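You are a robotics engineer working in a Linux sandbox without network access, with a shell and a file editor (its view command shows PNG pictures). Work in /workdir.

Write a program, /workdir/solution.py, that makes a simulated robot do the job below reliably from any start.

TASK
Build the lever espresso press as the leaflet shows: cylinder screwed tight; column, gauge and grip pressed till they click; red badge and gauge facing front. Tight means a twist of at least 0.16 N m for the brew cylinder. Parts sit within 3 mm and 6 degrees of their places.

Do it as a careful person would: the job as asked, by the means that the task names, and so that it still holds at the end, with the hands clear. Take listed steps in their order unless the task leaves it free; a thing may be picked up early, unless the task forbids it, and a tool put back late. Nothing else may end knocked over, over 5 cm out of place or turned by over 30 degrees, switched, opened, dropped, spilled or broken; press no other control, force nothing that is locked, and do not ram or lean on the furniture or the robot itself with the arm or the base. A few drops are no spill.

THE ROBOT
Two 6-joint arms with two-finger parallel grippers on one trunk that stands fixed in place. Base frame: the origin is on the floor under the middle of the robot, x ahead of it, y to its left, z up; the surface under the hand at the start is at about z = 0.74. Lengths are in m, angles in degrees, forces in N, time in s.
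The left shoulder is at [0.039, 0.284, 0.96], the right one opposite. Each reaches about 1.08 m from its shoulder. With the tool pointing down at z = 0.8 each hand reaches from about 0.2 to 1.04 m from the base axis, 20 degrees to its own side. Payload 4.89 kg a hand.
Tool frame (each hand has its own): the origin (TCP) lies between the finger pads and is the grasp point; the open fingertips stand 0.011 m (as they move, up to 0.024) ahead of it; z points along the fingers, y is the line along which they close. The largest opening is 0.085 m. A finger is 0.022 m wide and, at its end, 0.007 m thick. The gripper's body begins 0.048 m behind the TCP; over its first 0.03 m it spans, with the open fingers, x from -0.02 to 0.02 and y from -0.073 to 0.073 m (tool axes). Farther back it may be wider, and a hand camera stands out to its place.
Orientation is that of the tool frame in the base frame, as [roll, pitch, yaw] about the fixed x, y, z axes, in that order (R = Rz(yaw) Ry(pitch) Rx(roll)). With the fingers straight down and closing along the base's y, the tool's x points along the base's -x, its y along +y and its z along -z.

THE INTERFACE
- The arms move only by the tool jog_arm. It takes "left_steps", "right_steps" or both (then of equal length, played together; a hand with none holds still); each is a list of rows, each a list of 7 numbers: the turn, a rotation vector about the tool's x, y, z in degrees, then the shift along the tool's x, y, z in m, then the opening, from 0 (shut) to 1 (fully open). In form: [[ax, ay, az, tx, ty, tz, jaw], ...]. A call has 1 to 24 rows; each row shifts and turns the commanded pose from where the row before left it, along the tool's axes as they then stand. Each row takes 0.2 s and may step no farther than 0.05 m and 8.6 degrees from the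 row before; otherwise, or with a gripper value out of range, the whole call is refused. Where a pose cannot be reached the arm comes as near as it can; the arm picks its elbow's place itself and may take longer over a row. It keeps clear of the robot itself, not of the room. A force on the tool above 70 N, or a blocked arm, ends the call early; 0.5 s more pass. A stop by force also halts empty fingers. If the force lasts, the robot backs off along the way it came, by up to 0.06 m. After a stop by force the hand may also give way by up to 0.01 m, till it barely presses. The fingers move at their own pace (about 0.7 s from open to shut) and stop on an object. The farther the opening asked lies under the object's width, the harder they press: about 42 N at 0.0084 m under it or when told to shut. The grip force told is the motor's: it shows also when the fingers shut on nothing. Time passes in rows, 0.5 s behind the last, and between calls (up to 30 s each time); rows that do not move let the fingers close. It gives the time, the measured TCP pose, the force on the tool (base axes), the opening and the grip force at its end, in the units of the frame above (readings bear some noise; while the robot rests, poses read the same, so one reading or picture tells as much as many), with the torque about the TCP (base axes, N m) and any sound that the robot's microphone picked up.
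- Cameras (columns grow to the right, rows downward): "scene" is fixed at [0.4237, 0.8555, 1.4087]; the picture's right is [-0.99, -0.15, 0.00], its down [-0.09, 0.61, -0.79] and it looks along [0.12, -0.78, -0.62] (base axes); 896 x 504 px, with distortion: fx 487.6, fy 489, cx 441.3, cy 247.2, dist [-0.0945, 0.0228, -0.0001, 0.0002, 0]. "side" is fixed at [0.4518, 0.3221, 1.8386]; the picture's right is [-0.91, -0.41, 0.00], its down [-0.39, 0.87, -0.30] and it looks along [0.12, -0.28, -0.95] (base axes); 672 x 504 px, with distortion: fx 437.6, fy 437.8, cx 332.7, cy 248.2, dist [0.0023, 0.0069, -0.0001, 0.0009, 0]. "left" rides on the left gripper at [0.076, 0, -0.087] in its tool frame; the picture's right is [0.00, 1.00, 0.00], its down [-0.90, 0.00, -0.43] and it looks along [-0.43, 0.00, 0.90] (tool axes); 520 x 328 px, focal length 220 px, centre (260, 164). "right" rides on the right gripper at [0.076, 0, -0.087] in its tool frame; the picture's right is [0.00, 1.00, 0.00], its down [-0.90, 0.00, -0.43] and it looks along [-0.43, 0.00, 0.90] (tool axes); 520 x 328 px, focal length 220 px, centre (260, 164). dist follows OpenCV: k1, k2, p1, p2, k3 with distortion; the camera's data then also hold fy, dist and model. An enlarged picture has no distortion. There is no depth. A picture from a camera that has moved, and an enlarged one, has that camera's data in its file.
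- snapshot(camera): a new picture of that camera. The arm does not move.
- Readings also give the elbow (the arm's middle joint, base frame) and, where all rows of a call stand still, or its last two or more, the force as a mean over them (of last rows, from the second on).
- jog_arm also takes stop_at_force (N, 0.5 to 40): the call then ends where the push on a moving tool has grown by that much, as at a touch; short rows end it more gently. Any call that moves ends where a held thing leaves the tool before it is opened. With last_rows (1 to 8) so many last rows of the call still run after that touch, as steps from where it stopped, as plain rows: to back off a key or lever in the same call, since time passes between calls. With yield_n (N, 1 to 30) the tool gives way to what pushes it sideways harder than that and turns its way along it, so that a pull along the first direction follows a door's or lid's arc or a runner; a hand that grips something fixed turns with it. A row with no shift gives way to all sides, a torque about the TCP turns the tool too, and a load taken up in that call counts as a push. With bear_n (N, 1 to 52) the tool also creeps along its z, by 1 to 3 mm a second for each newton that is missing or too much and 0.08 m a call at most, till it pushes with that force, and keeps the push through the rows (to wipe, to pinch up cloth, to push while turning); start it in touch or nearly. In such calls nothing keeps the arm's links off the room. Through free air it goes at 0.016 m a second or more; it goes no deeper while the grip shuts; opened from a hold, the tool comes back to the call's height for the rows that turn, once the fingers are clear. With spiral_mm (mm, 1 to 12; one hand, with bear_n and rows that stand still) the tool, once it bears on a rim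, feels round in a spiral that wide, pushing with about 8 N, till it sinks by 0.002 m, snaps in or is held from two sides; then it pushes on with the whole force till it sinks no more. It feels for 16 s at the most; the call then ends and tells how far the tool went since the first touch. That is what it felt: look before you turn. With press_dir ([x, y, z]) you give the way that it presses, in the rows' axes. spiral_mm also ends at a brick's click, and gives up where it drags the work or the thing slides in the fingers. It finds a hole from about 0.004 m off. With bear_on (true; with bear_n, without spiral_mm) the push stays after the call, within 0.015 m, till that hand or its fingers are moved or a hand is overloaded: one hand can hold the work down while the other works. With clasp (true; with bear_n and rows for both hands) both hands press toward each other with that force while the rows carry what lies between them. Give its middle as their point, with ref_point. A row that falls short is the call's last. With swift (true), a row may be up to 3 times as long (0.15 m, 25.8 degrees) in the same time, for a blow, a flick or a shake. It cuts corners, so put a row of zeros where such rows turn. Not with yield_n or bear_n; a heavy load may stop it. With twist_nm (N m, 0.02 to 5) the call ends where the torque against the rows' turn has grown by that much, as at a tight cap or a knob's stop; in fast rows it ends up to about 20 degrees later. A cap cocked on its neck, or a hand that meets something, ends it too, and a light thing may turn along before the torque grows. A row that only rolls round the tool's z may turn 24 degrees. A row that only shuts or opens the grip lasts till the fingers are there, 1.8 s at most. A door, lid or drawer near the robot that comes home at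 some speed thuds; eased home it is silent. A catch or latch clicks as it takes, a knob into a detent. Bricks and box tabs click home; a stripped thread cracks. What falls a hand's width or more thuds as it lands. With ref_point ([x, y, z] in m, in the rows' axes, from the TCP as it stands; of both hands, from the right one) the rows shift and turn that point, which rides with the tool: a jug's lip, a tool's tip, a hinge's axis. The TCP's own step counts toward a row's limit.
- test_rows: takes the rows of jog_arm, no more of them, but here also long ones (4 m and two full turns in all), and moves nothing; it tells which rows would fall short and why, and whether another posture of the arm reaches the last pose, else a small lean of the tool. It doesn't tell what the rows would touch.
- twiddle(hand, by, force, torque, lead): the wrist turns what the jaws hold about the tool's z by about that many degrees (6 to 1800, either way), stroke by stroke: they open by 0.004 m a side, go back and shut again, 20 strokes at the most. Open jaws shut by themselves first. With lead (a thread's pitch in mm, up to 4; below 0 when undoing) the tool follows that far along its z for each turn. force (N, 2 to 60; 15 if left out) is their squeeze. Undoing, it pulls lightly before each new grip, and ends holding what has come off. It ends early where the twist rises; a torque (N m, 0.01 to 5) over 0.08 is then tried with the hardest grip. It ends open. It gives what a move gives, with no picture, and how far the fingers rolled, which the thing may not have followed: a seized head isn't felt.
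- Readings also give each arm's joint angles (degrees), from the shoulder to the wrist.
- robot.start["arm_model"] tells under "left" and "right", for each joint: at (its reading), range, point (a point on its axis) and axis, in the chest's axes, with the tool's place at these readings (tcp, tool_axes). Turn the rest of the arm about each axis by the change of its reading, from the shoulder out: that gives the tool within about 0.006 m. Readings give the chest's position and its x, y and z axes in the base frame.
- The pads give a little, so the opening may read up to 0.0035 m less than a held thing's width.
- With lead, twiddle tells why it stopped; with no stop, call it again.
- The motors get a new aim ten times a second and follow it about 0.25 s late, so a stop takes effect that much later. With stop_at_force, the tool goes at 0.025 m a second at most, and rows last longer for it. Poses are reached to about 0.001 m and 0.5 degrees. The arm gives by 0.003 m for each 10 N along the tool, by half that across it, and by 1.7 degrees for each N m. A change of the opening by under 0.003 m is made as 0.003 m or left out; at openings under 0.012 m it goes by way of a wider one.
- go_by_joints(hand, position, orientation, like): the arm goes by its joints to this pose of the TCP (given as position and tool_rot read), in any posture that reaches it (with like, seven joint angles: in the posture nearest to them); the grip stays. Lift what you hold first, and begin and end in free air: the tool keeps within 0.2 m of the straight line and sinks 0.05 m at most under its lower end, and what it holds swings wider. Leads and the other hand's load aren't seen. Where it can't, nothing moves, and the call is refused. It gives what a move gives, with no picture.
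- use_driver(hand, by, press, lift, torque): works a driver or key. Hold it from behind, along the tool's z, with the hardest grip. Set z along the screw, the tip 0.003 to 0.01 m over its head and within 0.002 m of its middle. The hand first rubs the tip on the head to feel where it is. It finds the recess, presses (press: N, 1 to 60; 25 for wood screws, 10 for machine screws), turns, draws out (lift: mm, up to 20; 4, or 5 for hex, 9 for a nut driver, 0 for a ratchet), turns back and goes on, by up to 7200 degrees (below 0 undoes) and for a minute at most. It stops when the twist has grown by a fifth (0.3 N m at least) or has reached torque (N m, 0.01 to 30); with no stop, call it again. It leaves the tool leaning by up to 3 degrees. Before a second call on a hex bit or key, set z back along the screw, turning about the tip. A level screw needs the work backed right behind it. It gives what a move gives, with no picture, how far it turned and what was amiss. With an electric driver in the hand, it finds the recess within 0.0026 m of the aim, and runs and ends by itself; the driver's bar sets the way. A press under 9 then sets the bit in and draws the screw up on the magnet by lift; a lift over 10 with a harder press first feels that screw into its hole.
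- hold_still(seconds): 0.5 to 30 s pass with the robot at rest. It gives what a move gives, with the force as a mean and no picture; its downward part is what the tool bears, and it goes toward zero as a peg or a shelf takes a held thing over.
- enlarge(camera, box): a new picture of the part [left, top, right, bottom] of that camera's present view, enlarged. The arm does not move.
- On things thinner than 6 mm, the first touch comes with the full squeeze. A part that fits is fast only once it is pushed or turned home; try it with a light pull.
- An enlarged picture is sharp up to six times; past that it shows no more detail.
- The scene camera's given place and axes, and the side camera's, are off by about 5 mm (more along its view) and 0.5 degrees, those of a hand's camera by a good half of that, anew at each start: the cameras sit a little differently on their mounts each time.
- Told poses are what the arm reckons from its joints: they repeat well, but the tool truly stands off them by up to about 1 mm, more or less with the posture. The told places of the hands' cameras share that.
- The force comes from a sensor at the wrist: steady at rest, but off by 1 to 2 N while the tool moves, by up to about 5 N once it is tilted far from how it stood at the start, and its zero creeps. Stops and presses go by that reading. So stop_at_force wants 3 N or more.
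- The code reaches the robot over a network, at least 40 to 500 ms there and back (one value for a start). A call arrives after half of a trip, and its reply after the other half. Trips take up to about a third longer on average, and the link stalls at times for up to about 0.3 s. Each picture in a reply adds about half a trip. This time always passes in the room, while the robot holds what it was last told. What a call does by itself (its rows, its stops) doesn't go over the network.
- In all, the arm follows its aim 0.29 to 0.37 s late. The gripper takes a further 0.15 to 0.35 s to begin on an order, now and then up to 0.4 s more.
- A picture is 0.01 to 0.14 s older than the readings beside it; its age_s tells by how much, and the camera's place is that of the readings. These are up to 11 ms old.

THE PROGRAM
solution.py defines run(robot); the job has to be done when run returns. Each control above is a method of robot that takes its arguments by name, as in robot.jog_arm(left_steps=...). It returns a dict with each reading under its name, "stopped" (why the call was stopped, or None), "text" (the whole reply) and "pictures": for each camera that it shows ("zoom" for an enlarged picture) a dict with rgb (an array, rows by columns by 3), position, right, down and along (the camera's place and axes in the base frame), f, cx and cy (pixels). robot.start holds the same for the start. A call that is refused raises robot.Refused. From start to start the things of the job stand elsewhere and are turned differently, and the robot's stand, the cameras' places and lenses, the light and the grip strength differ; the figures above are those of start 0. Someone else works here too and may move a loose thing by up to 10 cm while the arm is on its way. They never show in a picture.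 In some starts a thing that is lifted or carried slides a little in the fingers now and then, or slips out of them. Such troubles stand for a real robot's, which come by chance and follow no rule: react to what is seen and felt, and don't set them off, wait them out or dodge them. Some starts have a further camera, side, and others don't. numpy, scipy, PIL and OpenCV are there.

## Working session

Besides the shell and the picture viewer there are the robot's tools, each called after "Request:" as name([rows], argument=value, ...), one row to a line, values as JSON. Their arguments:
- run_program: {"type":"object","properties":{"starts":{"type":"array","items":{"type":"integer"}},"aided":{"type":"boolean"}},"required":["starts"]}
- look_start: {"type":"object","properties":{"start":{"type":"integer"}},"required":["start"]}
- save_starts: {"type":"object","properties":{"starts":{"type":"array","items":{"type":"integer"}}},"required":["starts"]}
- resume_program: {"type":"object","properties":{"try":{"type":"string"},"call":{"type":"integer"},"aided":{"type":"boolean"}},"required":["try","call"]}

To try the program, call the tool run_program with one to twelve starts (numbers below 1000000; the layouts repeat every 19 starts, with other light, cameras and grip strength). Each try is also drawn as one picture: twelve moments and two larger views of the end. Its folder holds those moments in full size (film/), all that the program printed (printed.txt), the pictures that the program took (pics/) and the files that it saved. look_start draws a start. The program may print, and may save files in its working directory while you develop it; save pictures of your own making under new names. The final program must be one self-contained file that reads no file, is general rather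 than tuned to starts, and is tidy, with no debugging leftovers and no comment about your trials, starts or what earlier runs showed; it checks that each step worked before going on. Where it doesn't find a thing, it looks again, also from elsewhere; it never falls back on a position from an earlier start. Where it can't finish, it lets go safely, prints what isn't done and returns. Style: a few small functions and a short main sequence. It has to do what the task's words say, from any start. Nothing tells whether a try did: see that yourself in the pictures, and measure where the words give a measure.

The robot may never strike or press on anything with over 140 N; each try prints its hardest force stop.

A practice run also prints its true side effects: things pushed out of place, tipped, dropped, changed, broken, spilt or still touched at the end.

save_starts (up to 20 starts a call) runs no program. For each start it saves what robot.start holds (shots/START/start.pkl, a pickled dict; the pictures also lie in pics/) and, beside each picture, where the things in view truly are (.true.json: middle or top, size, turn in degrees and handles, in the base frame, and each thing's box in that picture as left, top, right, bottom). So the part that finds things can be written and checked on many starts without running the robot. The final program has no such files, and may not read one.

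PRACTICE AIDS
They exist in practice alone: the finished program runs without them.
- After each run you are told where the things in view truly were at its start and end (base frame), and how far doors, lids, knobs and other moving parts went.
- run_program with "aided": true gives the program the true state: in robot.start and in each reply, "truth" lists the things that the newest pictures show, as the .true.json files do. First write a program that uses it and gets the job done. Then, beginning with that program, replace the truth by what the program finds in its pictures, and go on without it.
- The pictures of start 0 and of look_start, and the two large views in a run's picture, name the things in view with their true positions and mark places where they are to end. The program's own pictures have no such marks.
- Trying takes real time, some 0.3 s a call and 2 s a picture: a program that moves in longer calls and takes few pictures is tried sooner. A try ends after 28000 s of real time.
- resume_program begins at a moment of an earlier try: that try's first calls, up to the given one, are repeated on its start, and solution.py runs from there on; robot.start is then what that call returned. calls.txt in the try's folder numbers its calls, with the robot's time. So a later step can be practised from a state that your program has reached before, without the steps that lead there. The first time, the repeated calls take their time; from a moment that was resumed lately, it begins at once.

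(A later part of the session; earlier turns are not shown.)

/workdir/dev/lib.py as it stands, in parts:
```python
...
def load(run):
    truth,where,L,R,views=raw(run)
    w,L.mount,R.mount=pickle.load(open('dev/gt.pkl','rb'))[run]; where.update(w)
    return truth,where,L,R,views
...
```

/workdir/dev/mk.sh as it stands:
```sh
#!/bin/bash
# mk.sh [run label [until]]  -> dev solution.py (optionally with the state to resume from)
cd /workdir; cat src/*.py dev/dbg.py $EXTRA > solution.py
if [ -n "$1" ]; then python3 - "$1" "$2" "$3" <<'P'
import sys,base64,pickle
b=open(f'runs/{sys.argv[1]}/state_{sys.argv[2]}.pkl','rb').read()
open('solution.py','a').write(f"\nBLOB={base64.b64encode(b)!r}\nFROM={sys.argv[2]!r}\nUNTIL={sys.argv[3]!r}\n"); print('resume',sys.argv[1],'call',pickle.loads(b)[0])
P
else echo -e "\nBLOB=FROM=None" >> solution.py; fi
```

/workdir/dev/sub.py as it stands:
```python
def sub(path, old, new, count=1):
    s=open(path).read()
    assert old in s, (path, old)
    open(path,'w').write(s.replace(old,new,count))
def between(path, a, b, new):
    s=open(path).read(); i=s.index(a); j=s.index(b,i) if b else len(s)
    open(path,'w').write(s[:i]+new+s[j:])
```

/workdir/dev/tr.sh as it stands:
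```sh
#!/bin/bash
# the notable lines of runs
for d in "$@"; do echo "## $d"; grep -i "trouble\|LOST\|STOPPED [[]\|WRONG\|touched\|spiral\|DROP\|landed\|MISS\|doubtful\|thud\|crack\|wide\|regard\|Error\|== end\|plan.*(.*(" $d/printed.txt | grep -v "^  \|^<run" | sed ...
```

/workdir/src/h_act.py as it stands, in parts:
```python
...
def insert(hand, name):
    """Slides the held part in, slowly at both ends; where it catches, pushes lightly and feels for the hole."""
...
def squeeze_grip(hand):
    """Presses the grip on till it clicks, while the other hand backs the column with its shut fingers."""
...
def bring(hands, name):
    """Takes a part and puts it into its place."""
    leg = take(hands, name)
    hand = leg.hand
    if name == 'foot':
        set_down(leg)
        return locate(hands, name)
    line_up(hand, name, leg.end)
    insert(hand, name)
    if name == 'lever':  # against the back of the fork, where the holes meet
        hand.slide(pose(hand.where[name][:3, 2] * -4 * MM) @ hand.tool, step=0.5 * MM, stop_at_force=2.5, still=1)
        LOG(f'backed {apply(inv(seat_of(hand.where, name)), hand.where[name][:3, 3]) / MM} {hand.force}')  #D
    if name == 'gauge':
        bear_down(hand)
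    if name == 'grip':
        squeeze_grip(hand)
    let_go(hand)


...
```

Request:
run_program(starts=[39,40,44], aided=true)

```text
start 39: the program ran to its end; ended at 1890 s after 898 calls; force stops 1, the hardest at 70 N; side effects: none; picture: runs/033_start39/film.png
truly, at the start (base frame, m): press foot middle [0.774, 0.033, 0.765], turned 42.0 degrees; drip pan middle [0.616, 0.451, 0.757], turned 6.0 degrees; drip grate middle [0.597, 0.318, 0.753], turned -90.0 degrees; enamel beaker middle [0.56, 0.218, 0.774], turned 75.0 degrees; brew arm middle [0.735, 0.244, 0.766], turned -61.0 degrees; press basket middle [0.607, -0.156, 0.764], turned 61.0 degrees; shower plate middle [0.614, -0.247, 0.753], turned -89.0 degrees; heat sleeve middle [0.703, -0.163, 0.764], turned -89.0 degrees; piston middle [0.69, -0.243, 0.782], turned 96.0 degrees; lever middle [0.772, -0.234, 0.759], turned 1.0 degrees; hinge pin middle [0.826, -0.307, 0.758], turned -179.0 degrees; column middle [0.835, 0.395, 0.763], turned -31.0 degrees; brew cylinder middle [0.639, -0.344, 0.777], turned -53.0 degrees; pressure gauge middle [0.796, -0.361, 0.758], turned 8.0 degrees; lever grip middle [0.824, -0.186, 0.762], turned 1.0 degrees; lever board middle [0.714, -0.251, 0.749], turned -89.0 degrees
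truly, at the end (base frame, m): press foot middle [0.616, 0.033, 0.765], turned -90.0 degrees; drip pan middle [0.598, 0.034, 0.766], turned -90.0 degrees; drip grate middle [0.599, 0.034, 0.773], turned -89.0 degrees; enamel beaker middle [0.599, 0.034, 0.803], turned 57.0 degrees; brew arm middle [0.63, 0.017, 0.869], turned -90.0 degrees; press basket middle [0.599, 0.033, 0.858], turned 83.0 degrees; shower plate middle [0.597, 0.033, 0.873], turned -49.0 degrees; heat sleeve middle [0.598, 0.033, 0.897], turned -72.0 degrees; piston middle [0.598, 0.033, 0.911], turned 129.0 degrees; lever middle [0.605, 0.033, 0.953], turned -90.0 degrees; hinge pin middle [0.674, 0.023, 0.955], turned 10.0 degrees; column middle [0.674, 0.033, 0.863], turned -90.0 degrees; brew cylinder middle [0.598, 0.033, 0.893], turned 173.0 degrees; pressure gauge middle [0.599, -0.023, 0.892], turned -90.0 degrees; lever grip middle [0.524, 0.033, 0.951], turned -90.0 degrees
truly, parts that move: tasting box lid flap turns from 90 (shut) to 0 (open) degrees: 0 at the start, 0 to 0 on the way, 0 at the end
tops so far: 1, the hardest at 70 N | stopped in row 4 (right hand): it sank and bears again, or is held from two sides
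[776] lever: advance left -0.1 [ 0.  -0.9  0.3]
[777] lever: backed [ 0.24 -0.17 -0.27] [-0.3 -1.2 -0.1]
[782] lever: check [0.77 0.73] moved [ 0.35 -0.35 -0.48] [-0.13  0.46  1.51] vs truth [ 0.2 -0.3  0. ] tilt 92
[782] == pin clock 1645 cpu 177
[794] pin: inspect 0.51 0.66 moved [-0.99 -0.46 -0.89] [ 3.68 -0.81  9.92] vs truth [-0.2 -1.4 -1.2] tilt 90
[794] pin: plan right(11,15)
[797] pin: pre-grasp 0.58 moved [ 0.04  0.16 -0.19] [-0.13 -0.34  0.01] vs truth [-0.2 -1.6 -1. ] tilt 90
[800] pin: width 17.9 of 17.7 force [ 0.4 -0.3  1.9]
[806] pin: line up [0.64 0.69] moved [-0.04  0.09 -0.01] [-2.39  0.11  0.09] vs truth [ 1.1 -0.8 -0.2] tilt 93
[813] pin: line up [0.71 0.67] moved [ 0.43  0.26 -0.04] [-0.01 -0.61  0.07] vs truth [ 0.2 -0.3 -0.1] tilt 90
[821] pin: advance left -0.2 [ 0.7 -2.2 -0.1]
[827] pin: check [0.77 0.72] moved [-0.18 -0.52  0.2 ] [-1.01 -0.4  -0.02] vs truth [ 0.3  0.1 -0.4] tilt 92
[827] == grip clock 1738 cpu 191
[837] grip: inspect 0.80 0.71 moved [0.11 1.84 1.2 ] [ 4.27  1.11 -2.23] vs truth [ 0.4 -0.9  0.1] tilt 90
[837] grip: plan right(0,2)
[840] grip: pre-grasp 0.77 moved [ 0.29  0.21 -0.03] [-0.25 -0.09 -0.04] vs truth [ 0.7 -0.8  0.3] tilt 90
[844] grip: width 25.6 of 25.8 force [ 0.  -0.6  0. ]
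[851] grip: line up [0.76 0.74 0.62] moved [-0.2  -0.26  0.41] [-0.35  0.44  0.19] vs truth [ 1.1 -0.4  0.4] tilt 91
[858] grip: line up [0.77 0.75 0.68] moved [ 0.17 -0.16 -0.06] [ 0.1  -0.1   0.22] vs truth [ 0.5 -0.3  0.3] tilt 91
[866] grip: advance left 2.7 [-1.9 -0.2 -0.1]
[875] grip: squeeze left 2.9 [-3.  -0.8  0.1] [ 2.   0.2 -0.7]
[876] grip: squeeze left 2.8 [-7.4 -1.5  0.3] [ 5.8 -0.6 -0.9]
[877] grip: squeeze left 2.8 [-9.3 -0.7  0.1] [ 8.9 -2.3 -0.9]
[878] grip: squeeze left 2.6 [-13.   -1.1   1.1] [12.3 -3.3 -0.7]
[879] grip: squeeze left 2.5 [-16.   -1.3   0.6] [16.  -2.  -0.4]
[880] grip: squeeze left 2.5 [-16.4  -1.2   0.8] [19.2 -3.4 -0.9]
   [881] SOUND ['heard: snap']
[881] grip: squeeze left 1.6 [-17.   -1.2   0.6] [18.9 -3.3 -0.8]
[882] grip: relax [-10.4  -0.4   0.5] [12.3 -0.9 -1. ]
[892] grip: check [0.71 0.71 0.85] moved [-0.68 -0.07  1.46] [ 0.05 -0.21  0.4 ] vs truth [ 0.8 -0.6  0.2] tilt 92
[892] == review clock 1869 cpu 200
[897] review: check [0.61 0.81] moved [ 1.    1.43 -0.06] [0.34 0.19 0.31] vs truth [-0.2  0.2 -0.2] tilt 0
The press is built.
[897] == end clock 1882 cpu 203

start 40: the program ran to its end; ended at 1664 s after 832 calls; force stops 0; side effects: none; picture: runs/033_start40/film.png
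truly, at the start (base frame, m): press foot middle [0.705, 0.034, 0.765], turned -107.0 degrees; drip pan middle [0.585, 0.444, 0.756], turned 158.0 degrees; drip grate middle [0.769, 0.423, 0.749], turned -95.0 degrees; enamel beaker middle [0.591, 0.133, 0.765], turned -19.0 degrees; brew arm middle [0.82, 0.258, 0.766], turned 68.0 degrees; press basket middle [0.813, -0.357, 0.764], turned -115.0 degrees; shower plate middle [0.646, -0.202, 0.753], turned -70.0 degrees; heat sleeve middle [0.655, -0.123, 0.764], turned 170.0 degrees; piston middle [0.735, -0.056, 0.763], turned -177.0 degrees; lever middle [0.789, -0.216, 0.759], turned 4.0 degrees; hinge pin middle [0.846, -0.287, 0.758], turned -176.0 degrees; column middle [0.651, 0.384, 0.766], turned -39.0 degrees; brew cylinder middle [0.61, -0.381, 0.773], turned -87.0 degrees; pressure gauge middle [0.704, -0.357, 0.758], turned 42.0 degrees; lever grip middle [0.839, -0.166, 0.762], turned 3.0 degrees; lever board middle [0.732, -0.236, 0.749], turned -86.0 degrees
truly, at the end (base frame, m): press foot middle [0.619, 0.001, 0.765], turned -90.0 degrees; drip pan middle [0.602, 0.001, 0.766], turned 89.0 degrees; drip grate middle [0.603, 0.002, 0.773], turned -91.0 degrees; enamel beaker middle [0.603, 0.003, 0.803], turned 54.0 degrees; brew arm middle [0.633, -0.015, 0.869], turned -90.0 degrees; press basket middle [0.602, 0.001, 0.858], turned -83.0 degrees; shower plate middle [0.601, 0.001, 0.873], turned -49.0 degrees; heat sleeve middle [0.601, 0.0, 0.897], turned -174.0 degrees; piston middle [0.601, 0.001, 0.911], turned -49.0 degrees; lever middle [0.608, 0.001, 0.953], turned -90.0 degrees; hinge pin middle [0.677, -0.009, 0.955], turned 11.0 degrees; column middle [0.677, 0.001, 0.863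], turned -90.0 degrees; brew cylinder middle [0.601, 0.001, 0.893], turned -156.0 degrees; pressure gauge middle [0.601, -0.055, 0.892], turned -90.0 degrees; lever grip middle [0.527, 0.002, 0.951], turned -90.0 degrees
 moved [ 0.19  0.29 -0.68] [-0.    0.07  0.2 ] vs truth [-0.3  0.   0.5] tilt 91
[708] lever: advance left 0.5 [ 0.  -1.1 -0.2]
[709] lever: backed [ 0.13  0.61 -0.5 ] [-0.9 -1.1 -1.7]
[714] lever: check [0.79 0.71] moved [-0.57 -0.11 -0.74] [ 0.18 -0.2   0.55] vs truth [ 0.3 -0.3  0.3] tilt 92
[714] == pin clock 1432 cpu 174
[726] pin: inspect 0.53 0.61 moved [-0.39 -2.62 -1.87] [ 3.01 -9.07 99.81] vs truth [ 1.3 -0.1 -2.2] tilt 90
[726] pin: plan right(9,15)
[729] pin: pre-grasp 0.65 moved [ 0.55 -0.95  1.27] [0.76 0.21 0.  ] vs truth [ 0.4  1.1 -1.7] tilt 90
[733] pin: width 17.5 of 17.7 force [ 0.   0.  -0.2]
[739] pin: line up [0.61 0.7 ] moved [ 0.68 -0.12  0.14] [-0.83  1.89  0.04] vs truth [-0.2  1.2 -0.4] tilt 94
[746] pin: line up [0.66 0.72] moved [ 0.31  0.1  -0.07] [-0.18  0.45  0.07] vs truth [-0.4  1.   0.3] tilt 92
[750] pin: advance left 0.0 [-0.4 -1.9 -0.7]
[758] pin: check [0.7  0.77] moved [-0.05  0.05 -0.36] [0.94 1.37 0.01] vs truth [-0.1  0.7  0.1] tilt 92
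[758] == grip clock 1518 cpu 185
[768] grip: inspect 0.76 0.59 moved [-0.64  1.4   0.53] [3.01 1.28 1.73] vs truth [ 0.8  1.  -0. ] tilt 90
[768] grip: plan right(1,2)
[771] grip: pre-grasp 0.61 moved [-0.42  0.03 -0.17] [-0.35 -0.42  0.04] vs truth [ 0.4  1.1 -0. ] tilt 90
[776] grip: width 25.7 of 25.8 force [ 0.1  0.1 -0.6]
[783] grip: line up [0.75 0.75 0.58] moved [-0.09  0.38 -0.17] [0.56 0.31 0.05] vs truth [0.3 0.3 0.4] tilt 92
[790] grip: line up [0.77 0.76 0.63] moved [ 0.12 -0.13 -0.13] [-0.   -0.4  -0.07] vs truth [0.2 0.5 0.5] tilt 92
[798] grip: advance left 2.7 [-1.6 -0.4 -0.7]
[807] grip: squeeze left 2.5 [-3.3 -0.8 -0.1] [ 3.  -1.   1.4]
[808] grip: squeeze left 2.5 [-6.7 -0.8  0.6] [6.9 0.4 1.4]
[809] grip: squeeze left 2.5 [-9.6 -0.7  1. ] [10.7 -0.8  1.5]
[810] grip: squeeze left 2.4 [-12.3  -1.3   1.1] [14.6 -1.7  1.4]
[811] grip: squeeze left 2.5 [-14.7  -0.2   0.6] [17.7 -3.   1.6]
[812] grip: squeeze left 2.3 [-18.   -0.8   1.8] [21.5 -3.7  1.4]
[813] grip: squeeze left 2.3 [-19.2  -0.9   2.1] [24.6 -5.   1.5]
   [814] SOUND ['heard: snap']
[814] grip: squeeze left 1.3 [-20.3  -1.1   1.4] [27.4 -3.3  1.2]
[815] grip: relax [-11.9  -0.2   1. ] [14.5 -2.   1.5]
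[825] grip: check [0.78 0.69 0.82] moved [-0.62 -0.21  1.34] [ 0.34 -0.1  -0.41] vs truth [0.6 0.3 0.4] tilt 92
[825] == review clock 1643 cpu 194
[831] review: check [0.54 0.76] moved [1.78 0.65 0.33] [ 0.46  0.02 -0.1 ] vs truth [1.2 0.8 0.3] tilt 0
The press is built.
[831] == end clock 1657 cpu 197

start 44: the program ran to its end; ended at 1731 s after 790 calls; force stops 0; side effects: none; picture: runs/033_start44/film.png
truly, at the start (base frame, m): press foot middle [0.761, -0.073, 0.765], turned 1.0 degrees; drip pan middle [0.712, 0.314, 0.757], turned 42.0 degrees; drip grate middle [0.606, 0.14, 0.753], turned 98.0 degrees; enamel beaker middle [0.55, 0.072, 0.769], turned -166.0 degrees; brew arm middle [0.723, 0.137, 0.766], turned -3.0 degrees; press basket middle [0.631, -0.224, 0.764], turned -144.0 degrees; shower plate middle [0.598, -0.35, 0.753], turned -167.0 degrees; heat sleeve middle [0.713, -0.264, 0.764], turned -96.0 degrees; piston middle [0.676, -0.349, 0.782], turned -120.0 degrees; lever middle [0.773, -0.343, 0.759], turned -6.0 degrees; hinge pin middle [0.818, -0.423, 0.758], turned 174.0 degrees; column middle [0.821, 0.283, 0.766], turned -158.0 degrees; brew cylinder middle [0.597, -0.463, 0.777], turned -81.0 degrees; pressure gauge middle [0.688, -0.412, 0.758], turned -93.0 degrees; lever grip middle [0.831, -0.302, 0.762], turned -6.0 degrees; lever board middle [0.714, -0.353, 0.749], turned -96.0 degrees
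truly, at the end (base frame, m): press foot middle [0.616, -0.082, 0.765], turned -89.0 degrees; drip pan middle [0.598, -0.082, 0.766], turned 91.0 degrees; drip grate middle [0.599, -0.083, 0.773], turned 91.0 degrees; enamel beaker middle [0.599, -0.083, 0.803], turned -166.0 degrees; brew arm middle [0.629, -0.098, 0.869], turned -90.0 degrees; press basket middle [0.599, -0.082, 0.859], turned -132.0 degrees; shower plate middle [0.599, -0.083, 0.874], turned -140.0 degrees; heat sleeve middle [0.598, -0.082, 0.897], turned -89.0 degrees; piston middle [0.598, -0.081, 0.911], turned -108.0 degrees; lever middle [0.604, -0.083, 0.953], turned -89.0 degrees; hinge pin middle [0.673, -0.092, 0.955], turned 170.0 degrees; column middle [0.673, -0.082, 0.863], turned -90.0 degrees; brew cylinder middle [0.598, -0.082, 0.893], turned 137.0 degrees; pressure gauge middle [0.598, -0.138, 0.892], turned -90.0 degrees; lever grip middle [0.523, -0.084, 0.951], turned -89.0 degrees
90
[626] lever: plan right(2,2)
[630] lever: pre-grasp 0.88 moved [-0.18 -0.3  -0.27] [-0.16 -0.19 -0.  ] vs truth [ 0.8 -0.4 -0.8] tilt 90
[633] lever: width 12.0 of 11.6 force [-0.3  0.7  2.1]
[641] lever: line up [0.81 0.72] moved [ 0.42  0.92 -0.46] [ 0.09 -0.01  1.4 ] vs truth [0.  0.1 0. ] tilt 92
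[648] lever: line up [0.83 0.73] moved [-0.03 -0.32  0.16] [0.   0.14 0.36] vs truth [ 0.4  0.2 -0.1] tilt 92
[656] lever: advance left -0.4 [ 0.4 -0.7  1.1]
[657] lever: backed [ 0.26 -0.38 -0.34] [-1.1 -0.6  0.3]
[664] lever: check [0.83 0.72] moved [-0.37  0.06 -1.03] [-0.12 -0.47  1.67] vs truth [ 1.1 -0.6  0.5] tilt 92
[664] == pin clock 1441 cpu 153
[673] pin: inspect 0.72 0.67 moved [-2.52 -0.75 -0.55] [ 0.26 -9.17 -0.35] vs truth [ 0.4  1.  -0.1] tilt 90
[673] pin: plan right(1,0)
[677] pin: pre-grasp 0.71 moved [ 0.22 -0.1   0.07] [ 0.29 -0.02 -0.  ] vs truth [ 0.2  1.  -0.2] tilt 90
[684] pin: width 17.6 of 17.7 force [-0.1  0.   0. ]
[689] pin: line up [0.67 0.66] moved [0.11 0.6  0.67] [ 0.06 -0.37 -0.08] vs truth [-0.5  1.2  0.3] tilt 91
[696] pin: line up [0.71 0.68] moved [0.16 0.04 0.05] [ 0.15 -0.19 -0.1 ] vs truth [-0.3  0.8  0.6] tilt 91
[702] pin: advance left -0.0 [-0.1 -1.5 -0.2]
[710] pin: check [0.73 0.75] moved [ 0.37 -0.14 -0.38] [-1.17  0.44  0.09] vs truth [-0.7  0.2 -0. ] tilt 92
[710] == grip clock 1537 cpu 163
[719] grip: inspect 0.79 0.68 moved [-0.25  0.8  -0.45] [-2.65 -0.84 -2.49] vs truth [0.2 0.3 0.1] tilt 90
[719] grip: plan right(3,2)
[722] grip: pre-grasp 0.68 moved [-0.29  0.5   0.24] [-0.35 -0.27 -0.08] vs truth [-0.1  0.1  0.7] tilt 90
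[729] grip: width 25.6 of 25.8 force [-0.2 -0.6  0.3]
[736] grip: line up [0.79 0.76 0.65] moved [-0.12 -0.63 -0.53] [0.23 0.28 0.18] vs truth [0.6 0.4 1.1] tilt 92
[743] grip: line up [0.84 0.77 0.73] moved [ 0.31 -0.   -0.43] [ 0.15 -0.17  0.19] vs truth [ 0.5 -0.   0.3] tilt 91
[749] grip: advance left 36.7 [ 0.1 -0.7  0. ]
[750] grip: spiral {'spiral_mm': 3} left 1.3 [-5.5  0.6 -1.5] the right tool went since the first touch: [0.0005, -0.0005, 0.0042]
   [751] SOUND ['heard: snap']
[751] grip: advance left 1.0 [-0.5  0.2 -0.7]
[760] grip: relax [-0.2  0.6 -1.4] [-0.2  1.5  0. ]
[778] grip: check [0.76 0.67 0.83] moved [0.73 0.02 2.17] [ 0.11  0.47 -0.37] vs truth [ 0.4 -0.   0.8] tilt 92
[778] == review clock 1698 cpu 174
[789] review: check [0.59 0.74] moved [ 1.07 -0.27  0.06] [-0.08  0.3  -0.16] vs truth [0.7 0.1 0.1] tilt 0
The press is built.
[789] == end clock 1726 cpu 176
```

```bash
cd /workdir; W=200 bash dev/tr.sh runs/033_start*; grep -B8 -A6 "STOPPED" runs/033_start39/printed.txt | cut -c1-220
```

```text
## runs/033_start39
[56] explore: doubtful ['sleeve']
[66] explore: wide vs truth [256.5 769.8  12.5] tilt 0
[105] explore: wide vs truth [149.1 645.7  -9. ] tilt 0
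[169] pan: spiral {'spiral_mm': 3} left 0.2 [ 0.4 -0.2  0.9] : [-0.0009, 0.0003, -0.0042] SANK
[211] grate: STOPPED [0.6  0.03 0.79] [-0.9  0.9  2.3] width 56.0 : [-0.0012, 0.0016, -0.0026] | stops so far: 1, the hardest at 70 N | stopped in row 4 (left hand): the force on the tool passed its l
Trouble: the left hand ran into something.
[233] grate: regard 0.84 moved [-0.63 -0.17 -0.31] [ 0.3  -0.31  0.23] vs truth [ 0.7 -0.6 -0.1] tilt 1
[299] column: plan left(30,28) right(47,15)
[684] gauge: plan right(0,45) left(45,1)
[732] gauge: spiral {'spiral_mm': 3} left 1.7 [-1.3  0.9 -0.2] : [-0.0009, 0.0001, 0.0] | stops so far: 1, the hardest at 70 N SANK
[775] lever: spiral {'spiral_mm': 3} left -0.2 [ 0.1 -1.   0.2] : [0.0024, -0.0011, -0.022] | stops so far: 1, the hardest at 70 N SANK
[897] == end clock 1882 cpu 203
## runs/033_start40
[56] explore: doubtful []
[236] column: plan left(17,38) right(52,15)
[339] arm: spiral {'spiral_mm': 3} left 0.2 [ 1.1  0.4 -2. ] : [0.0002, -0.0006, 0.0002]
[613] gauge: plan right(0,45) left(45,1)
[831] == end clock 1657 cpu 197
## runs/033_start44
[56] explore: doubtful []
[191] column: plan left(5,42) right(48,0)
[230] column: spiral {'spiral_mm': 3} left 2.3 [-0.1  0.2 -1.8] : [0.0005, 0.0006, -0.0282] SANK
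[296] arm: spiral {'spiral_mm': 3} left -0.8 [-3.   7.3  4.3] : [-0.0005, 0.0012, -0.0015]
[554] piston: spiral {'spiral_mm': 3} left 0.6 [7.3 0.1 7.1] : [-0.0023, -0.0009, 0.0001]
[571] gauge: plan right(0,45) left(45,0)
[610] gauge: spiral {'spiral_mm': 3} left 0.7 [-0.3 -0.6  4.5] : [-0.0008, 0.0014, -0.0001]
[750] grip: spiral {'spiral_mm': 3} left 1.3 [-5.5  0.6 -1.5] : [0.0005, -0.0005, 0.0042]
[789] == end clock 1726 cpu 176
[175] == grate clock 384 cpu 74
[180] grate: inspect 0.87 0.71 moved [ 0.36  0.2  -0.55] [ 0.68 -0.11  0.02] vs truth [-0.1 -0.2  0.2] tilt 0
[180] grate: plan left(0,0)
[183] grate: pre-grasp 0.87 moved [-0.03 -0.24 -0.62] [-0.43  0.28 -0.06] vs truth [ 0.2 -0.2 -0.4] tilt 0
[190] grate: width 56.0 of 56 force [-0.4  0.  -0.4]
[197] grate: line up [0.86 0.71] moved [0.45 0.06 1.29] [ 0.57 -0.09 -0.09] vs truth [0.6 0.6 0.1] tilt 1
[204] grate: line up [0.86 0.76] moved [-0.45  0.1  -0.05] [-0.14  0.15 -0.04] vs truth [ 0.6  0.3 -0.2] tilt 1
[210] grate: advance left 5.7 [-0.1 -0.1  1.1]
[211] grate: STOPPED [0.6  0.03 0.79] [-0.9  0.9  2.3] width 56.0 the left tool went since the first touch: [-0.0012, 0.0016, -0.0026] | stops so far: 1, the hardest at 70 N | stopped in row 4 (left hand): the force on t
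Trouble: the left hand ran into something.
[218] grate: inspect 0.62 0.62 moved [0.59 0.13 0.01] [-0.   -0.   -0.07] vs truth [ 0.8 -0.8 -0. ] tilt 0
[233] grate: regard 0.84 moved [-0.63 -0.17 -0.31] [ 0.3  -0.31  0.23] vs truth [ 0.7 -0.6 -0.1] tilt 1
[233] grate: plan left(1,1)
[238] grate: line up [0.85 0.7 ] moved [0.53 0.18 0.25] [-0.24  0.31 -0.23] vs truth [ 0.5 -0.6 -0.2] tilt 0
[245] grate: line up [0.85 0.71] moved [ 0.17  0.04 -0.03] [-0.02  0.09  0.04] vs truth [0.5 0.1 0. ] tilt 0
```

View /workdir/runs/033_start39/film.png

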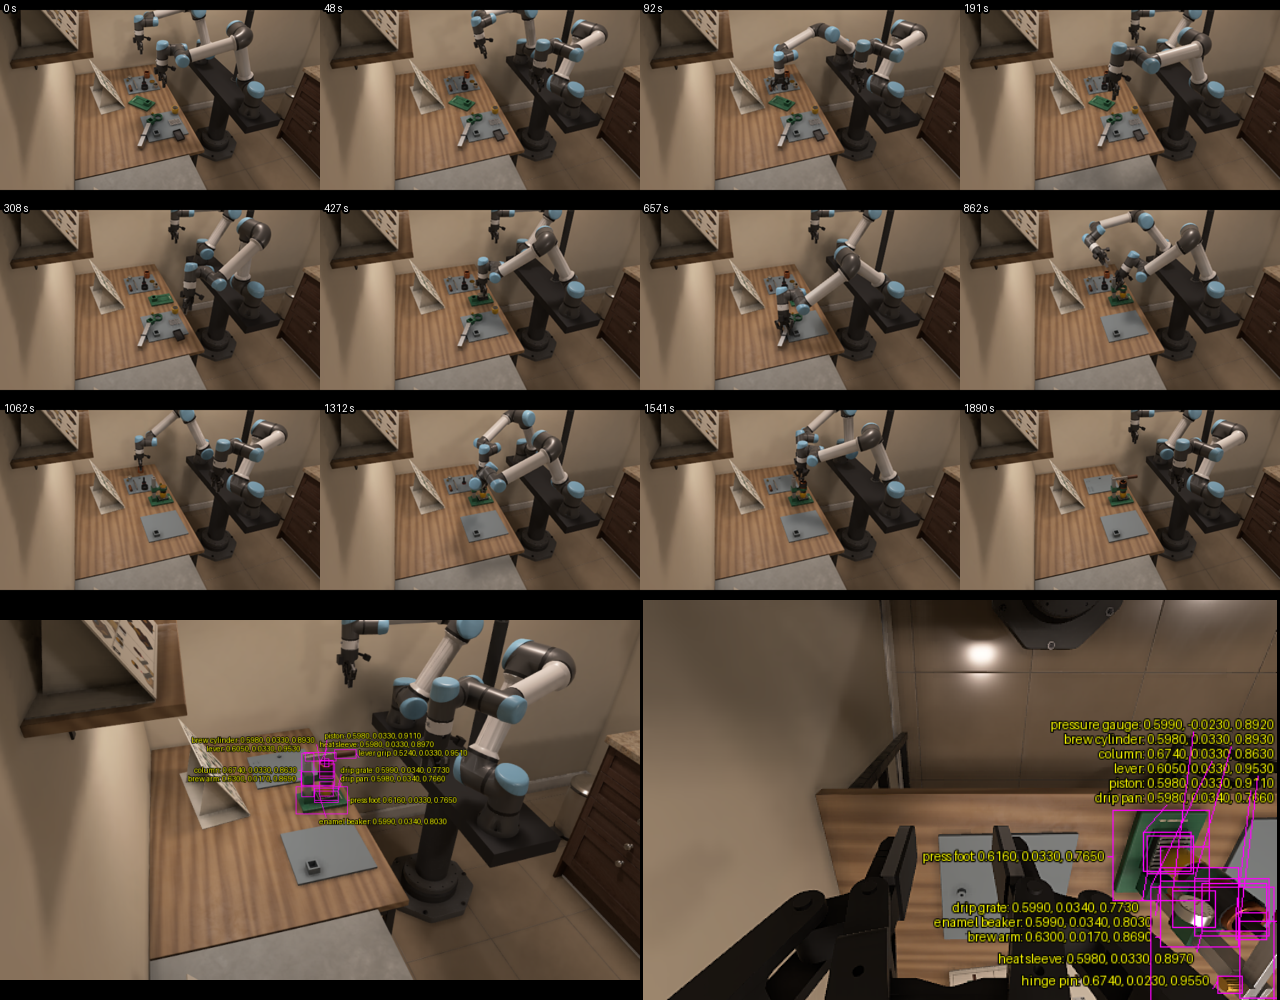

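```bash
cd /workdir && python3 - <<'P'
import glob,json,collections
c=collections.defaultdict(list)
for f in glob.glob('shots/*/**/*.true.json',recursive=True):
    d=json.load(open(f)); k=f.split('/')[1]
    for t in (d if isinstance(d,list) else d.get('things',d.get('truth',[]))):
        c[t['name']].append((int(k),t.get('centre') or t.get('top')))
for n,v in c.items():
    if len({k for k,_ in v})<15: print(n,sorted({(k,tuple(p) if p else None) for k,p in v})[:8])
print([ (n,len({k for k,_ in v})) for n,v in c.items()])
P
```

```text
frame board [(0, (0.67, 0.31, 0.757)), (3, (0.588, 0.302, 0.757)), (4, (0.646, 0.314, 0.757)), (5, (0.667, 0.311, 0.757)), (6, (0.708, 0.186, 0.757)), (8, (0.632, 0.227, 0.757)), (13, (0.62, 0.305, 0.757)), (16, (0.523, 0.301, 0.757))]
press leaflet [(9, (0.725, -0.209, 0.873))]
lever board [(1, (0.714, -0.251, 0.749)), (2, (0.732, -0.235, 0.749)), (7, (0.525, -0.287, 0.749)), (10, (0.505, -0.24, 0.749)), (11, (0.585, -0.237, 0.749)), (12, (0.535, -0.243, 0.749)), (14, (0.556, -0.278, 0.749)), (15, (0.568, -0.224, 0.749))]
[('press foot', 19), ('drip pan', 19), ('drip grate', 19), ('enamel beaker', 19), ('brew arm', 19), ('press basket', 19), ('shower plate', 19), ('heat sleeve', 19), ('piston', 19), ('lever', 19), ('hinge pin', 19), ('column', 19), ('brew cylinder', 19), ('pressure gauge', 19), ('lever grip', 19), ('frame board', 10), ('press leaflet', 1), ('lever board', 8)]
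```

```bash
cd /workdir && python3 - <<'P'
import sys; sys.path.insert(0,'dev')
from sub import *
sub('src/h_act.py',"    if name == 'grip':\n        squeeze_grip(hand)","    if name == 'grip' and not hand.where.fast:\n        squeeze_grip(hand)")
P
bash dev/mk.sh; cp -r src bak/src_034
```

```text
(no output)
```

Request:
run_program(starts=[45,46,47], aided=true)

```text
start 45: the program ran to its end; ended at 1725 s after 806 calls; force stops 0; side effects: none; picture: runs/034_start45/film.png
truly, at the start (base frame, m): press foot middle [0.488, -0.006, 0.765], turned -6.0 degrees; drip pan middle [0.369, 0.352, 0.757], turned -176.0 degrees; drip grate middle [0.403, 0.261, 0.753], turned -86.0 degrees; enamel beaker middle [0.409, 0.173, 0.774], turned -86.0 degrees; brew arm middle [0.656, 0.16, 0.764], turned 44.0 degrees; press basket middle [0.425, -0.198, 0.764], turned 144.0 degrees; shower plate middle [0.506, -0.285, 0.753], turned 98.0 degrees; heat sleeve middle [0.532, -0.169, 0.764], turned 25.0 degrees; piston middle [0.588, -0.499, 0.754], turned 3.0 degrees; lever middle [0.585, -0.277, 0.759], turned -5.0 degrees; hinge pin middle [0.631, -0.355, 0.758], turned 175.0 degrees; column middle [0.585, 0.415, 0.761], turned 41.0 degrees; brew cylinder middle [0.426, -0.314, 0.777], turned 165.0 degrees; pressure gauge middle [0.532, -0.358, 0.758], turned 176.0 degrees; lever grip middle [0.642, -0.234, 0.762], turned -5.0 degrees; lever board middle [0.526, -0.287, 0.749], turned -95.0 degrees
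truly, at the end (base frame, m): press foot middle [0.541, -0.009, 0.765], turned -90.0 degrees; drip pan middle [0.523, -0.009, 0.766], turned 89.0 degrees; drip grate middle [0.524, -0.009, 0.773], turned -90.0 degrees; enamel beaker middle [0.524, -0.009, 0.803], turned -103.0 degrees; brew arm middle [0.554, -0.026, 0.869], turned -90.0 degrees; press basket middle [0.523, -0.009, 0.858], turned 166.0 degrees; shower plate middle [0.523, -0.009, 0.873], turned 130.0 degrees; heat sleeve middle [0.523, -0.01, 0.897], turned 53.0 degrees; piston middle [0.523, -0.009, 0.911], turned -76.0 degrees; lever middle [0.529, -0.009, 0.953], turned -90.0 degrees; hinge pin middle [0.598, -0.019, 0.955], turned 170.0 degrees; column middle [0.598, -0.01, 0.863], turned -90.0 degrees; brew cylinder middle [0.523, -0.009, 0.893], turned 35.0 degrees; pressure gauge middle [0.522, -0.065, 0.892], turned -91.0 degrees; lever grip middle [0.448, -0.008, 0.951], turned -90.0 degrees; lever board middle [0.526, -0.287, 0.749], turned -95.0 degrees
[0.83 0.75] moved [-0.09  0.03  0.03] [ 0.04  0.02 -0.73] vs truth [ 0.2 -0.9  0.2] tilt 92
[662] lever: advance left 0.3 [-0.6  1.1  1.6]
[663] lever: backed [-0.45  0.2  -0.25] [-0.7  1.   1. ]
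[671] lever: check [0.73 0.68] moved [ 0.87 -0.5  -0.68] [0.02 0.26 0.41] vs truth [ 1.  -0.9 -0.1] tilt 92
[671] == pin clock 1438 cpu 158
[680] pin: inspect 0.68 0.70 moved [ 0.08  1.33 -0.43] [1.5  1.35 1.89] vs truth [-0.2 -0.4  0.2] tilt 90
[680] pin: plan right(2,0)
[683] pin: pre-grasp 0.67 moved [ 0.29 -0.7  -0.33] [-0.    0.08  0.  ] vs truth [-0.6 -0.8 -0.5] tilt 90
[690] pin: width 17.6 of 17.7 force [0.  0.9 0.9]
[695] pin: line up [0.66 0.66] moved [-0.71 -0.44  0.29] [-1.19  0.47  0.12] vs truth [ 0.5 -1.   0.1] tilt 92
[702] pin: line up [0.69 0.64] moved [0.13 0.27 0.07] [-0.63  0.34  0.  ] vs truth [ 0.7 -0.2 -0.3] tilt 91
[710] pin: advance left 0.4 [ 0.  -0.6  1. ]
[718] pin: check [0.72 0.73] moved [ 0.3  -0.68 -0.25] [-0.94  0.69  0.1 ] vs truth [ 0.6 -0.7 -0.6] tilt 92
[718] == grip clock 1529 cpu 165
[727] grip: inspect 0.72 0.66 moved [ 0.37  0.36 -2.15] [  -0.18 -179.88    0.21] vs truth [-0.7 -1.1 -0.8] tilt 90
[733] grip: inspect 0.75 0.66 moved [ 0.39  0.23 -0.23] [-1.   -0.62 -5.09] vs truth [-0.3 -0.9 -0.6] tilt 90
[733] grip: plan right(6,2)
[736] grip: pre-grasp 0.80 moved [-0.21  0.62 -0.25] [-0.45  0.19 -0.  ] vs truth [-0.4 -0.6  0. ] tilt 90
[743] grip: width 25.2 of 25.8 force [-0.5  1.2  1.1]
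[750] grip: line up [0.74 0.67 0.61] moved [0.33 0.5  0.39] [1.9  0.51 0.16] vs truth [ 1.  -1.5  0.2] tilt 94
[754] grip: line up [0.74 0.65 0.68] moved [-0.01 -0.27  0.21] [-0.03 -0.25 -0.04] vs truth [ 0.8 -0.8 -0.3] tilt 91
[762] grip: advance left 3.4 [-1.4  0.9  0.6]
[771] grip: squeeze left 3.3 [-2.7  1.   0.5] [ 5.2 -1.1  0.3]
[772] grip: squeeze left 3.2 [-6.1  0.7  1.2] [ 8.6 -1.8  0.1]
[773] grip: squeeze left 3.1 [-9.7  1.   1.5] [11.9 -2.3  0.3]
[774] grip: squeeze left 3.1 [-12.8   0.3   2.4] [15.2 -3.1  0.1]
[775] grip: squeeze left 3.1 [-12.9   0.3   2.4] [17.9 -3.6  0.2]
   [776] SOUND ['heard: snap']
[776] grip: squeeze left 2.0 [-15.8  -0.5   2.8] [21.3 -3.7  0.3]
[777] grip: relax [-7.2 -0.4  1.5] [11.8 -2.7  0.2]
[793] grip: check [0.7  0.7  0.72] moved [-0.43  0.04  1.51] [ 0.19 -0.01  0.38] vs truth [ 1.6 -1.1  0. ] tilt 92
[793] == review clock 1685 cpu 180
[805] review: check [0.48 0.6 ] moved [0.22 1.63 1.04] [ 0.8  -0.11 -0.22] vs truth [-0.5 -2.7  0.7] tilt 0
The press is built.
[805] == end clock 1718 cpu 184

start 46: the program ran to its end; ended at 2024 s after 857 calls; force stops 0; side effects: none; picture: runs/034_start46/film.png
truly, at the start (base frame, m): press foot middle [0.603, -0.061, 0.765], turned 57.0 degrees; drip pan middle [0.472, 0.349, 0.754], turned -5.0 degrees; drip grate middle [0.574, 0.346, 0.75], turned -90.0 degrees; enamel beaker middle [0.508, 0.099, 0.774], turned -64.0 degrees; brew arm middle [0.699, 0.143, 0.766], turned -87.0 degrees; press basket middle [0.572, -0.447, 0.764], turned 3.0 degrees; shower plate middle [0.532, -0.332, 0.753], turned 32.0 degrees; heat sleeve middle [0.601, -0.222, 0.764], turned 68.0 degrees; piston middle [0.606, -0.361, 0.782], turned 33.0 degrees; lever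 middle [0.668, -0.326, 0.759], turned 1.0 degrees; hinge pin middle [0.723, -0.399, 0.758], turned -179.0 degrees; column middle [0.583, 0.182, 0.766], turned -173.0 degrees; brew cylinder middle [0.468, -0.455, 0.774], turned -40.0 degrees; pressure gauge middle [0.737, -0.485, 0.753], turned -177.0 degrees; lever grip middle [0.72, -0.277, 0.762], turned 1.0 degrees; lever board middle [0.611, -0.343, 0.749], turned -89.0 degrees
truly, at the end (base frame, m): press foot middle [0.55, -0.058, 0.765], turned -90.0 degrees; drip pan middle [0.533, -0.058, 0.766], turned -90.0 degrees; drip grate middle [0.534, -0.058, 0.773], turned -90.0 degrees; enamel beaker middle [0.533, -0.058, 0.803], turned -65.0 degrees; brew arm middle [0.563, -0.074, 0.869], turned -90.0 degrees; press basket middle [0.533, -0.058, 0.858], turned 56.0 degrees; shower plate middle [0.533, -0.058, 0.874], turned 64.0 degrees; heat sleeve middle [0.532, -0.057, 0.897], turned 89.0 degrees; piston middle [0.532, -0.057, 0.911], turned 64.0 degrees; lever middle [0.539, -0.058, 0.953], turned -91.0 degrees; hinge pin middle [0.608, -0.068, 0.955], turned 170.0 degrees; column middle [0.608, -0.058, 0.863], turned -90.0 degrees; brew cylinder middle [0.532, -0.058, 0.893], turned -147.0 degrees; pressure gauge middle [0.532, -0.114, 0.892], turned -90.0 degrees; lever grip middle [0.458, -0.057, 0.951], turned -90.0 degrees; lever board middle [0.611, -0.343, 0.749], turned -89.0 degrees
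8 -0.  ] vs truth [ 0.8 -0.5  0.2] tilt 91
[717] pin: line up [0.68 0.74] moved [0.31 0.08 0.04] [-0.5   0.07 -0.08] vs truth [ 1.3 -0.3  0.2] tilt 90
[725] pin: advance left -0.3 [ 0.4 -1.3 -0.3]
[730] pin: check [0.73 0.75] moved [ 0.38 -0.54 -0.12] [-1.36 -0.73  0.01] vs truth [ 0.7 -0.1 -0.5] tilt 92
[730] == grip clock 1709 cpu 209
[739] grip: inspect 0.74 0.63 moved [ 0.53  0.18 -1.04] [-2.2  -0.78 -0.7 ] vs truth [ 1.2  0.6 -0.3] tilt 90
[739] grip: plan right(4,2)
[742] grip: pre-grasp 0.45 moved [-0.27  0.79 -2.23] [ 0.33  0.22 -0.09] vs truth [ 2.  82.8  0.5] tilt 90
[746] grip: width 0.0 of 25.8 force [ 0.4 -0.4  0. ]
Trouble: the fingers missed the grip.
[754] grip: inspect 0.67 0.58 moved [-0.95  0.99 -0.01] [ 0.01 -0.   -0.33] vs truth [ 1.6  0.3 -0. ] tilt 0
[760] grip: inspect 0.39 0.05 moved [-6.56 -2.96  0.34] [-176.37   25.46    5.01] vs truth [-4.8 82.3 -1.9] tilt 90
[767] grip: wide vs truth [ 2.  82.8  0.5] tilt 90
[767] grip: spot [ 0.72 -0.35  0.75]
[773] grip: inspect 0.69 0.55 moved [-3.06  9.74 -3.98] [   5.87 -177.72   -0.23] vs truth [1.1 0.9 0.6] tilt 90
[779] grip: inspect 0.74 0.62 moved [-0.   -1.38 -0.52] [ 0.59  0.37 -3.62] vs truth [ 0.9  1.4 -0.7] tilt 90
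[779] grip: plan right(16,13)
[783] grip: pre-grasp 0.76 moved [-0.46  0.79  0.08] [-0.04 -0.31  0.02] vs truth [0.6 1.3 0.1] tilt 90
[790] grip: width 25.2 of 25.8 force [ 1.   0.2 -0.1]
[797] grip: line up [0.77 0.49 0.53] moved [ 0.01 -0.05  0.08] [-0.75  0.14 -0.02] vs truth [1.8 0.2 0.3] tilt 91
[804] grip: line up [0.84 0.52 0.47] moved [-0.21  0.25  0.23] [ 0.04 -0.11  0.1 ] vs truth [1.3 0.2 0.5] tilt 91
[810] grip: advance left 37.3 [ 0.3 -0.3  0.3]
[811] grip: spiral {'spiral_mm': 3} left 2.6 [-5.1 -0.5  0.1] the right tool went since the first touch: [0.0002, -0.0009, -0.0001]
[812] grip: advance left 2.9 [-0.9 -0.2 -0.1]
[826] grip: squeeze left 2.8 [-3.9 -0.2  1. ] [ 2.6 -2.8 -0.5]
[827] grip: squeeze left 2.8 [-6.6  0.   1.2] [ 4.5 -2.   0.3]
[828] grip: squeeze left 2.7 [-9.4 -0.9  1.5] [ 9.  -2.1  0.2]
   [829] SOUND ['heard: snap']
[829] grip: squeeze left 1.8 [-12.   -0.4   2.4] [13.8 -2.8  0. ]
[830] grip: relax [-4.8 -0.3  0.9] [ 4.5 -2.2  0.1]
[844] grip: check [0.6  0.64 0.89] moved [ 0.06 -0.72  1.75] [ 0.54 -0.1  -0.41] vs truth [ 1.2  0.4 -0. ] tilt 92
[844] == review clock 1986 cpu 232
[853] review: check [0.58 0.63] moved [-0.8   1.03 -0.08] [ 0.59 -0.26 -0.28] vs truth [0.4 0.3 0.1] tilt 0
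The press is built.
[853] == end clock 2010 cpu 234

start 47: the program ran to its end; ended at 2003 s after 920 calls; force stops 0; side effects: none; picture: runs/034_start47/film.png
truly, at the start (base frame, m): press foot middle [0.366, 0.044, 0.765], turned -77.0 degrees; drip pan middle [0.273, 0.435, 0.757], turned -51.0 degrees; drip grate middle [0.32, 0.31, 0.753], turned -90.0 degrees; enamel beaker middle [0.308, 0.123, 0.765], turned 8.0 degrees; brew arm middle [0.46, 0.285, 0.766], turned 168.0 degrees; press basket middle [0.384, -0.242, 0.764], turned 152.0 degrees; shower plate middle [0.279, -0.237, 0.753], turned 101.0 degrees; heat sleeve middle [0.403, -0.158, 0.764], turned -96.0 degrees; piston middle [0.37, -0.446, 0.754], turned 7.0 degrees; lever middle [0.464, -0.237, 0.759], turned -6.0 degrees; hinge pin middle [0.509, -0.316, 0.758], turned 174.0 degrees; column middle [0.477, 0.458, 0.763], turned 109.0 degrees; brew cylinder middle [0.31, -0.131, 0.777], turned -179.0 degrees; pressure gauge middle [0.484, -0.37, 0.758], turned -69.0 degrees; lever grip middle [0.521, -0.195, 0.762], turned -6.0 degrees; press leaflet middle [0.725, -0.209, 0.873], turned -75.0 degrees
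truly, at the end (base frame, m): press foot middle [0.442, 0.002, 0.765], turned -89.0 degrees; drip pan middle [0.424, 0.001, 0.766], turned -89.0 degrees; drip grate middle [0.425, 0.002, 0.773], turned -89.0 degrees; enamel beaker middle [0.425, 0.002, 0.803], turned 61.0 degrees; brew arm middle [0.456, -0.015, 0.869], turned -89.0 degrees; press basket middle [0.424, 0.001, 0.858], turned 179.0 degrees; shower plate middle [0.425, 0.001, 0.874], turned 131.0 degrees; heat sleeve middle [0.424, 0.0, 0.897], turned -84.0 degrees; piston middle [0.424, 0.001, 0.911], turned -58.0 degrees; lever middle [0.43, 0.001, 0.953], turned -89.0 degrees; hinge pin middle [0.5, -0.007, 0.955], turned 171.0 degrees; column middle [0.499, 0.002, 0.863], turned -89.0 degrees; brew cylinder middle [0.424, 0.001, 0.893], turned 35.0 degrees; pressure gauge middle [0.425, -0.055, 0.892], turned -88.0 degrees; lever grip middle [0.349, 0.0, 0.951], turned -89.0 degrees; lever board middle [0.405, -0.247, 0.749], turned -96.0 degrees
gain, or is held from two sides
[798] lever: advance left -0.2 [-0.7  0.1  0.3]
[799] lever: backed [ 0.18 -0.16 -0.86] [-0.9 -0.4  0. ]
[804] lever: check [0.78 0.69] moved [-0.44  0.68 -0.72] [ 0.1   0.27 -3.17] vs truth [-0.1  0.2  1.1] tilt 92
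[804] == pin clock 1742 cpu 294
[812] pin: inspect 0.71 0.63 moved [-1.12 -0.98 -0.8 ] [ 2.25 -2.02  1.52] vs truth [ 0.6  0.2 -0.3] tilt 90
[812] pin: plan right(2,0)
[816] pin: pre-grasp 0.63 moved [-0.27 -0.02  0.28] [ 0.27 -0.4   0.01] vs truth [ 0.8  0.4 -0.3] tilt 90
[819] pin: width 17.6 of 17.7 force [-1.2  0.2  0.5]
[824] pin: line up [0.61 0.74] moved [-0.31 -1.14 -0.62] [ 2.06  0.64 -0.07] vs truth [0.1 0.6 0.8] tilt 86
[831] pin: line up [0.71 0.74] moved [-0.21 -0.01 -0.15] [ 0.55  0.42 -0.02] vs truth [0.  0.5 0.6] tilt 89
[837] pin: advance left 25.6 [-0.9  0.3 -0.2]
[838] pin: spiral {'spiral_mm': 3} left 1.5 [-4.3  1.7  0.1] the right tool went since the first touch: [0.002, -0.0014, -0.001]
[839] pin: advance left 0.2 [-3.6 -0.9 -0.3]
[846] pin: check [0.72 0.78] moved [-0.42 -0.7   0.05] [-0.48  1.71  0.04] vs truth [-0.6  0.5 -0.6] tilt 92
[846] == grip clock 1846 cpu 301
[857] grip: inspect 0.83 0.62 moved [ 0.18 -0.23  0.63] [2.46 0.35 6.1 ] vs truth [0.7 0.8 0. ] tilt 90
[857] grip: plan right(8,4)
[860] grip: pre-grasp 0.85 moved [-0.16 -0.41 -0.73] [-0.8   0.2  -0.03] vs truth [ 0.6  1.6 -0.4] tilt 90
[864] grip: width 25.9 of 25.8 force [0.2 0.3 0.3]
[871] grip: line up [0.79 0.79 0.67] moved [0.51 1.72 1.33] [ 0.5  -0.26  0.24] vs truth [ 0.5 -0.2  1. ] tilt 92
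[878] grip: line up [0.78 0.8  0.68] moved [-0.13 -0.36  0.34] [ 0.03 -0.01  0.34] vs truth [-0.2 -0.4  0.4] tilt 92
[886] grip: advance left 3.0 [-2.1  0.6 -0.4]
[895] grip: squeeze left 2.9 [-3.7 -0.4  0.2] [ 4.6  0.2 -0.4]
[896] grip: squeeze left 2.9 [-7.7 -0.1  0.7] [ 7.7  0.6 -0.6]
[897] grip: squeeze left 2.8 [-11.   -0.4   1.4] [10.7 -1.1 -0.4]
[898] grip: squeeze left 2.8 [-14.2  -0.7   2. ] [13.4 -0.6 -0.6]
[899] grip: squeeze left 2.8 [-14.5  -0.8   2. ] [16.1  0.1 -0.4]
   [900] SOUND ['heard: snap']
[900] grip: squeeze left 1.8 [-16.3  -0.2   2.7] [18.7  0.6 -0.6]
[901] grip: relax [-8.3  0.2  1.2] [11.3 -1.2 -0.8]
[914] grip: check [0.7  0.67 0.81] moved [ 0.59 -0.35  1.52] [-0.32 -0.52 -0.67] vs truth [0.9 0.2 0.4] tilt 92
[914] == review clock 1983 cpu 311
[919] review: check [0.58 0.66] moved [ 1.3   0.83 -0.  ] [ 0.36 -0.43  0.1 ] vs truth [0.  0.7 0. ] tilt 0
The press is built.
[919] == end clock 1996 cpu 314
```

```bash
cd /workdir; W=170 bash dev/tr.sh runs/034_start*
```

```text
## runs/034_start45
[57] explore: doubtful ['sleeve']
[118] pan: spiral {'spiral_mm': 3} left -0.8 [ 0.1  3.6 10.3] : [-0.0003, -0.0007, -0.0005]
[236] column: spiral {'spiral_mm': 3} left 1.3 [-2.   3.2 -0.5] : [0.0006, -0.0016, 0.0]
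[502] piston: plan right(11,51) left(54,1)
[567] gauge: plan right(0,45) left(45,1)
[805] == end clock 1718 cpu 184
## runs/034_start46
[56] explore: doubtful ['pan']
[207] column: plan left(3,39) right(51,0)
[226] column: touched (np.float64(0.0272485302179628), np.float64(0.1554437815725245))
Trouble: the fingers did not get to the column.
[237] column: regard 0.65 moved [-0.12 -0.56 -1.82] [-3.5   0.95  0.06] vs truth [0.3 0.1 0.6] tilt 47
[237] column: plan left(39,37) right(49,0)
[583] gauge: plan right(7,39) left(36,15)
Trouble: the fingers missed the grip.
[767] grip: wide vs truth [ 2.  82.8  0.5] tilt 90
[811] grip: spiral {'spiral_mm': 3} left 2.6 [-5.1 -0.5  0.1] : [0.0002, -0.0009, -0.0001]
[853] == end clock 2010 cpu 234
## runs/034_start47
[57] explore: doubtful ['pan', 'piston', 'gauge']
[73] explore: wide vs truth [110.7  72.4  34.6] tilt 103
[97] explore: wide vs truth [283.7 972.7  16.4] tilt 90
[136] explore: wide vs truth [ 81.3 881.1  -9. ] tilt 90
[321] column: spiral {'spiral_mm': 3} left 0.7 [ 1.9 -4.  -1.3] : [-0.0006, 0.001, -0.0006]
Trouble: the arm is not where it was.
[640] piston: plan right(6,51) left(54,1)
[702] gauge: plan right(0,45) left(45,1)
[749] gauge: spiral {'spiral_mm': 3} left 1.3 [1.  1.  0.8] : [-0.0008, -0.0009, 0.0] SANK
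[797] lever: spiral {'spiral_mm': 3} left -0.2 [-0.4  0.1 -0.2] : [0.002, -0.0004, -0.0223] SANK
[838] pin: spiral {'spiral_mm': 3} left 1.5 [-4.3  1.7  0.1] : [0.002, -0.0014, -0.001]
[919] == end clock 1996 cpu 314
```

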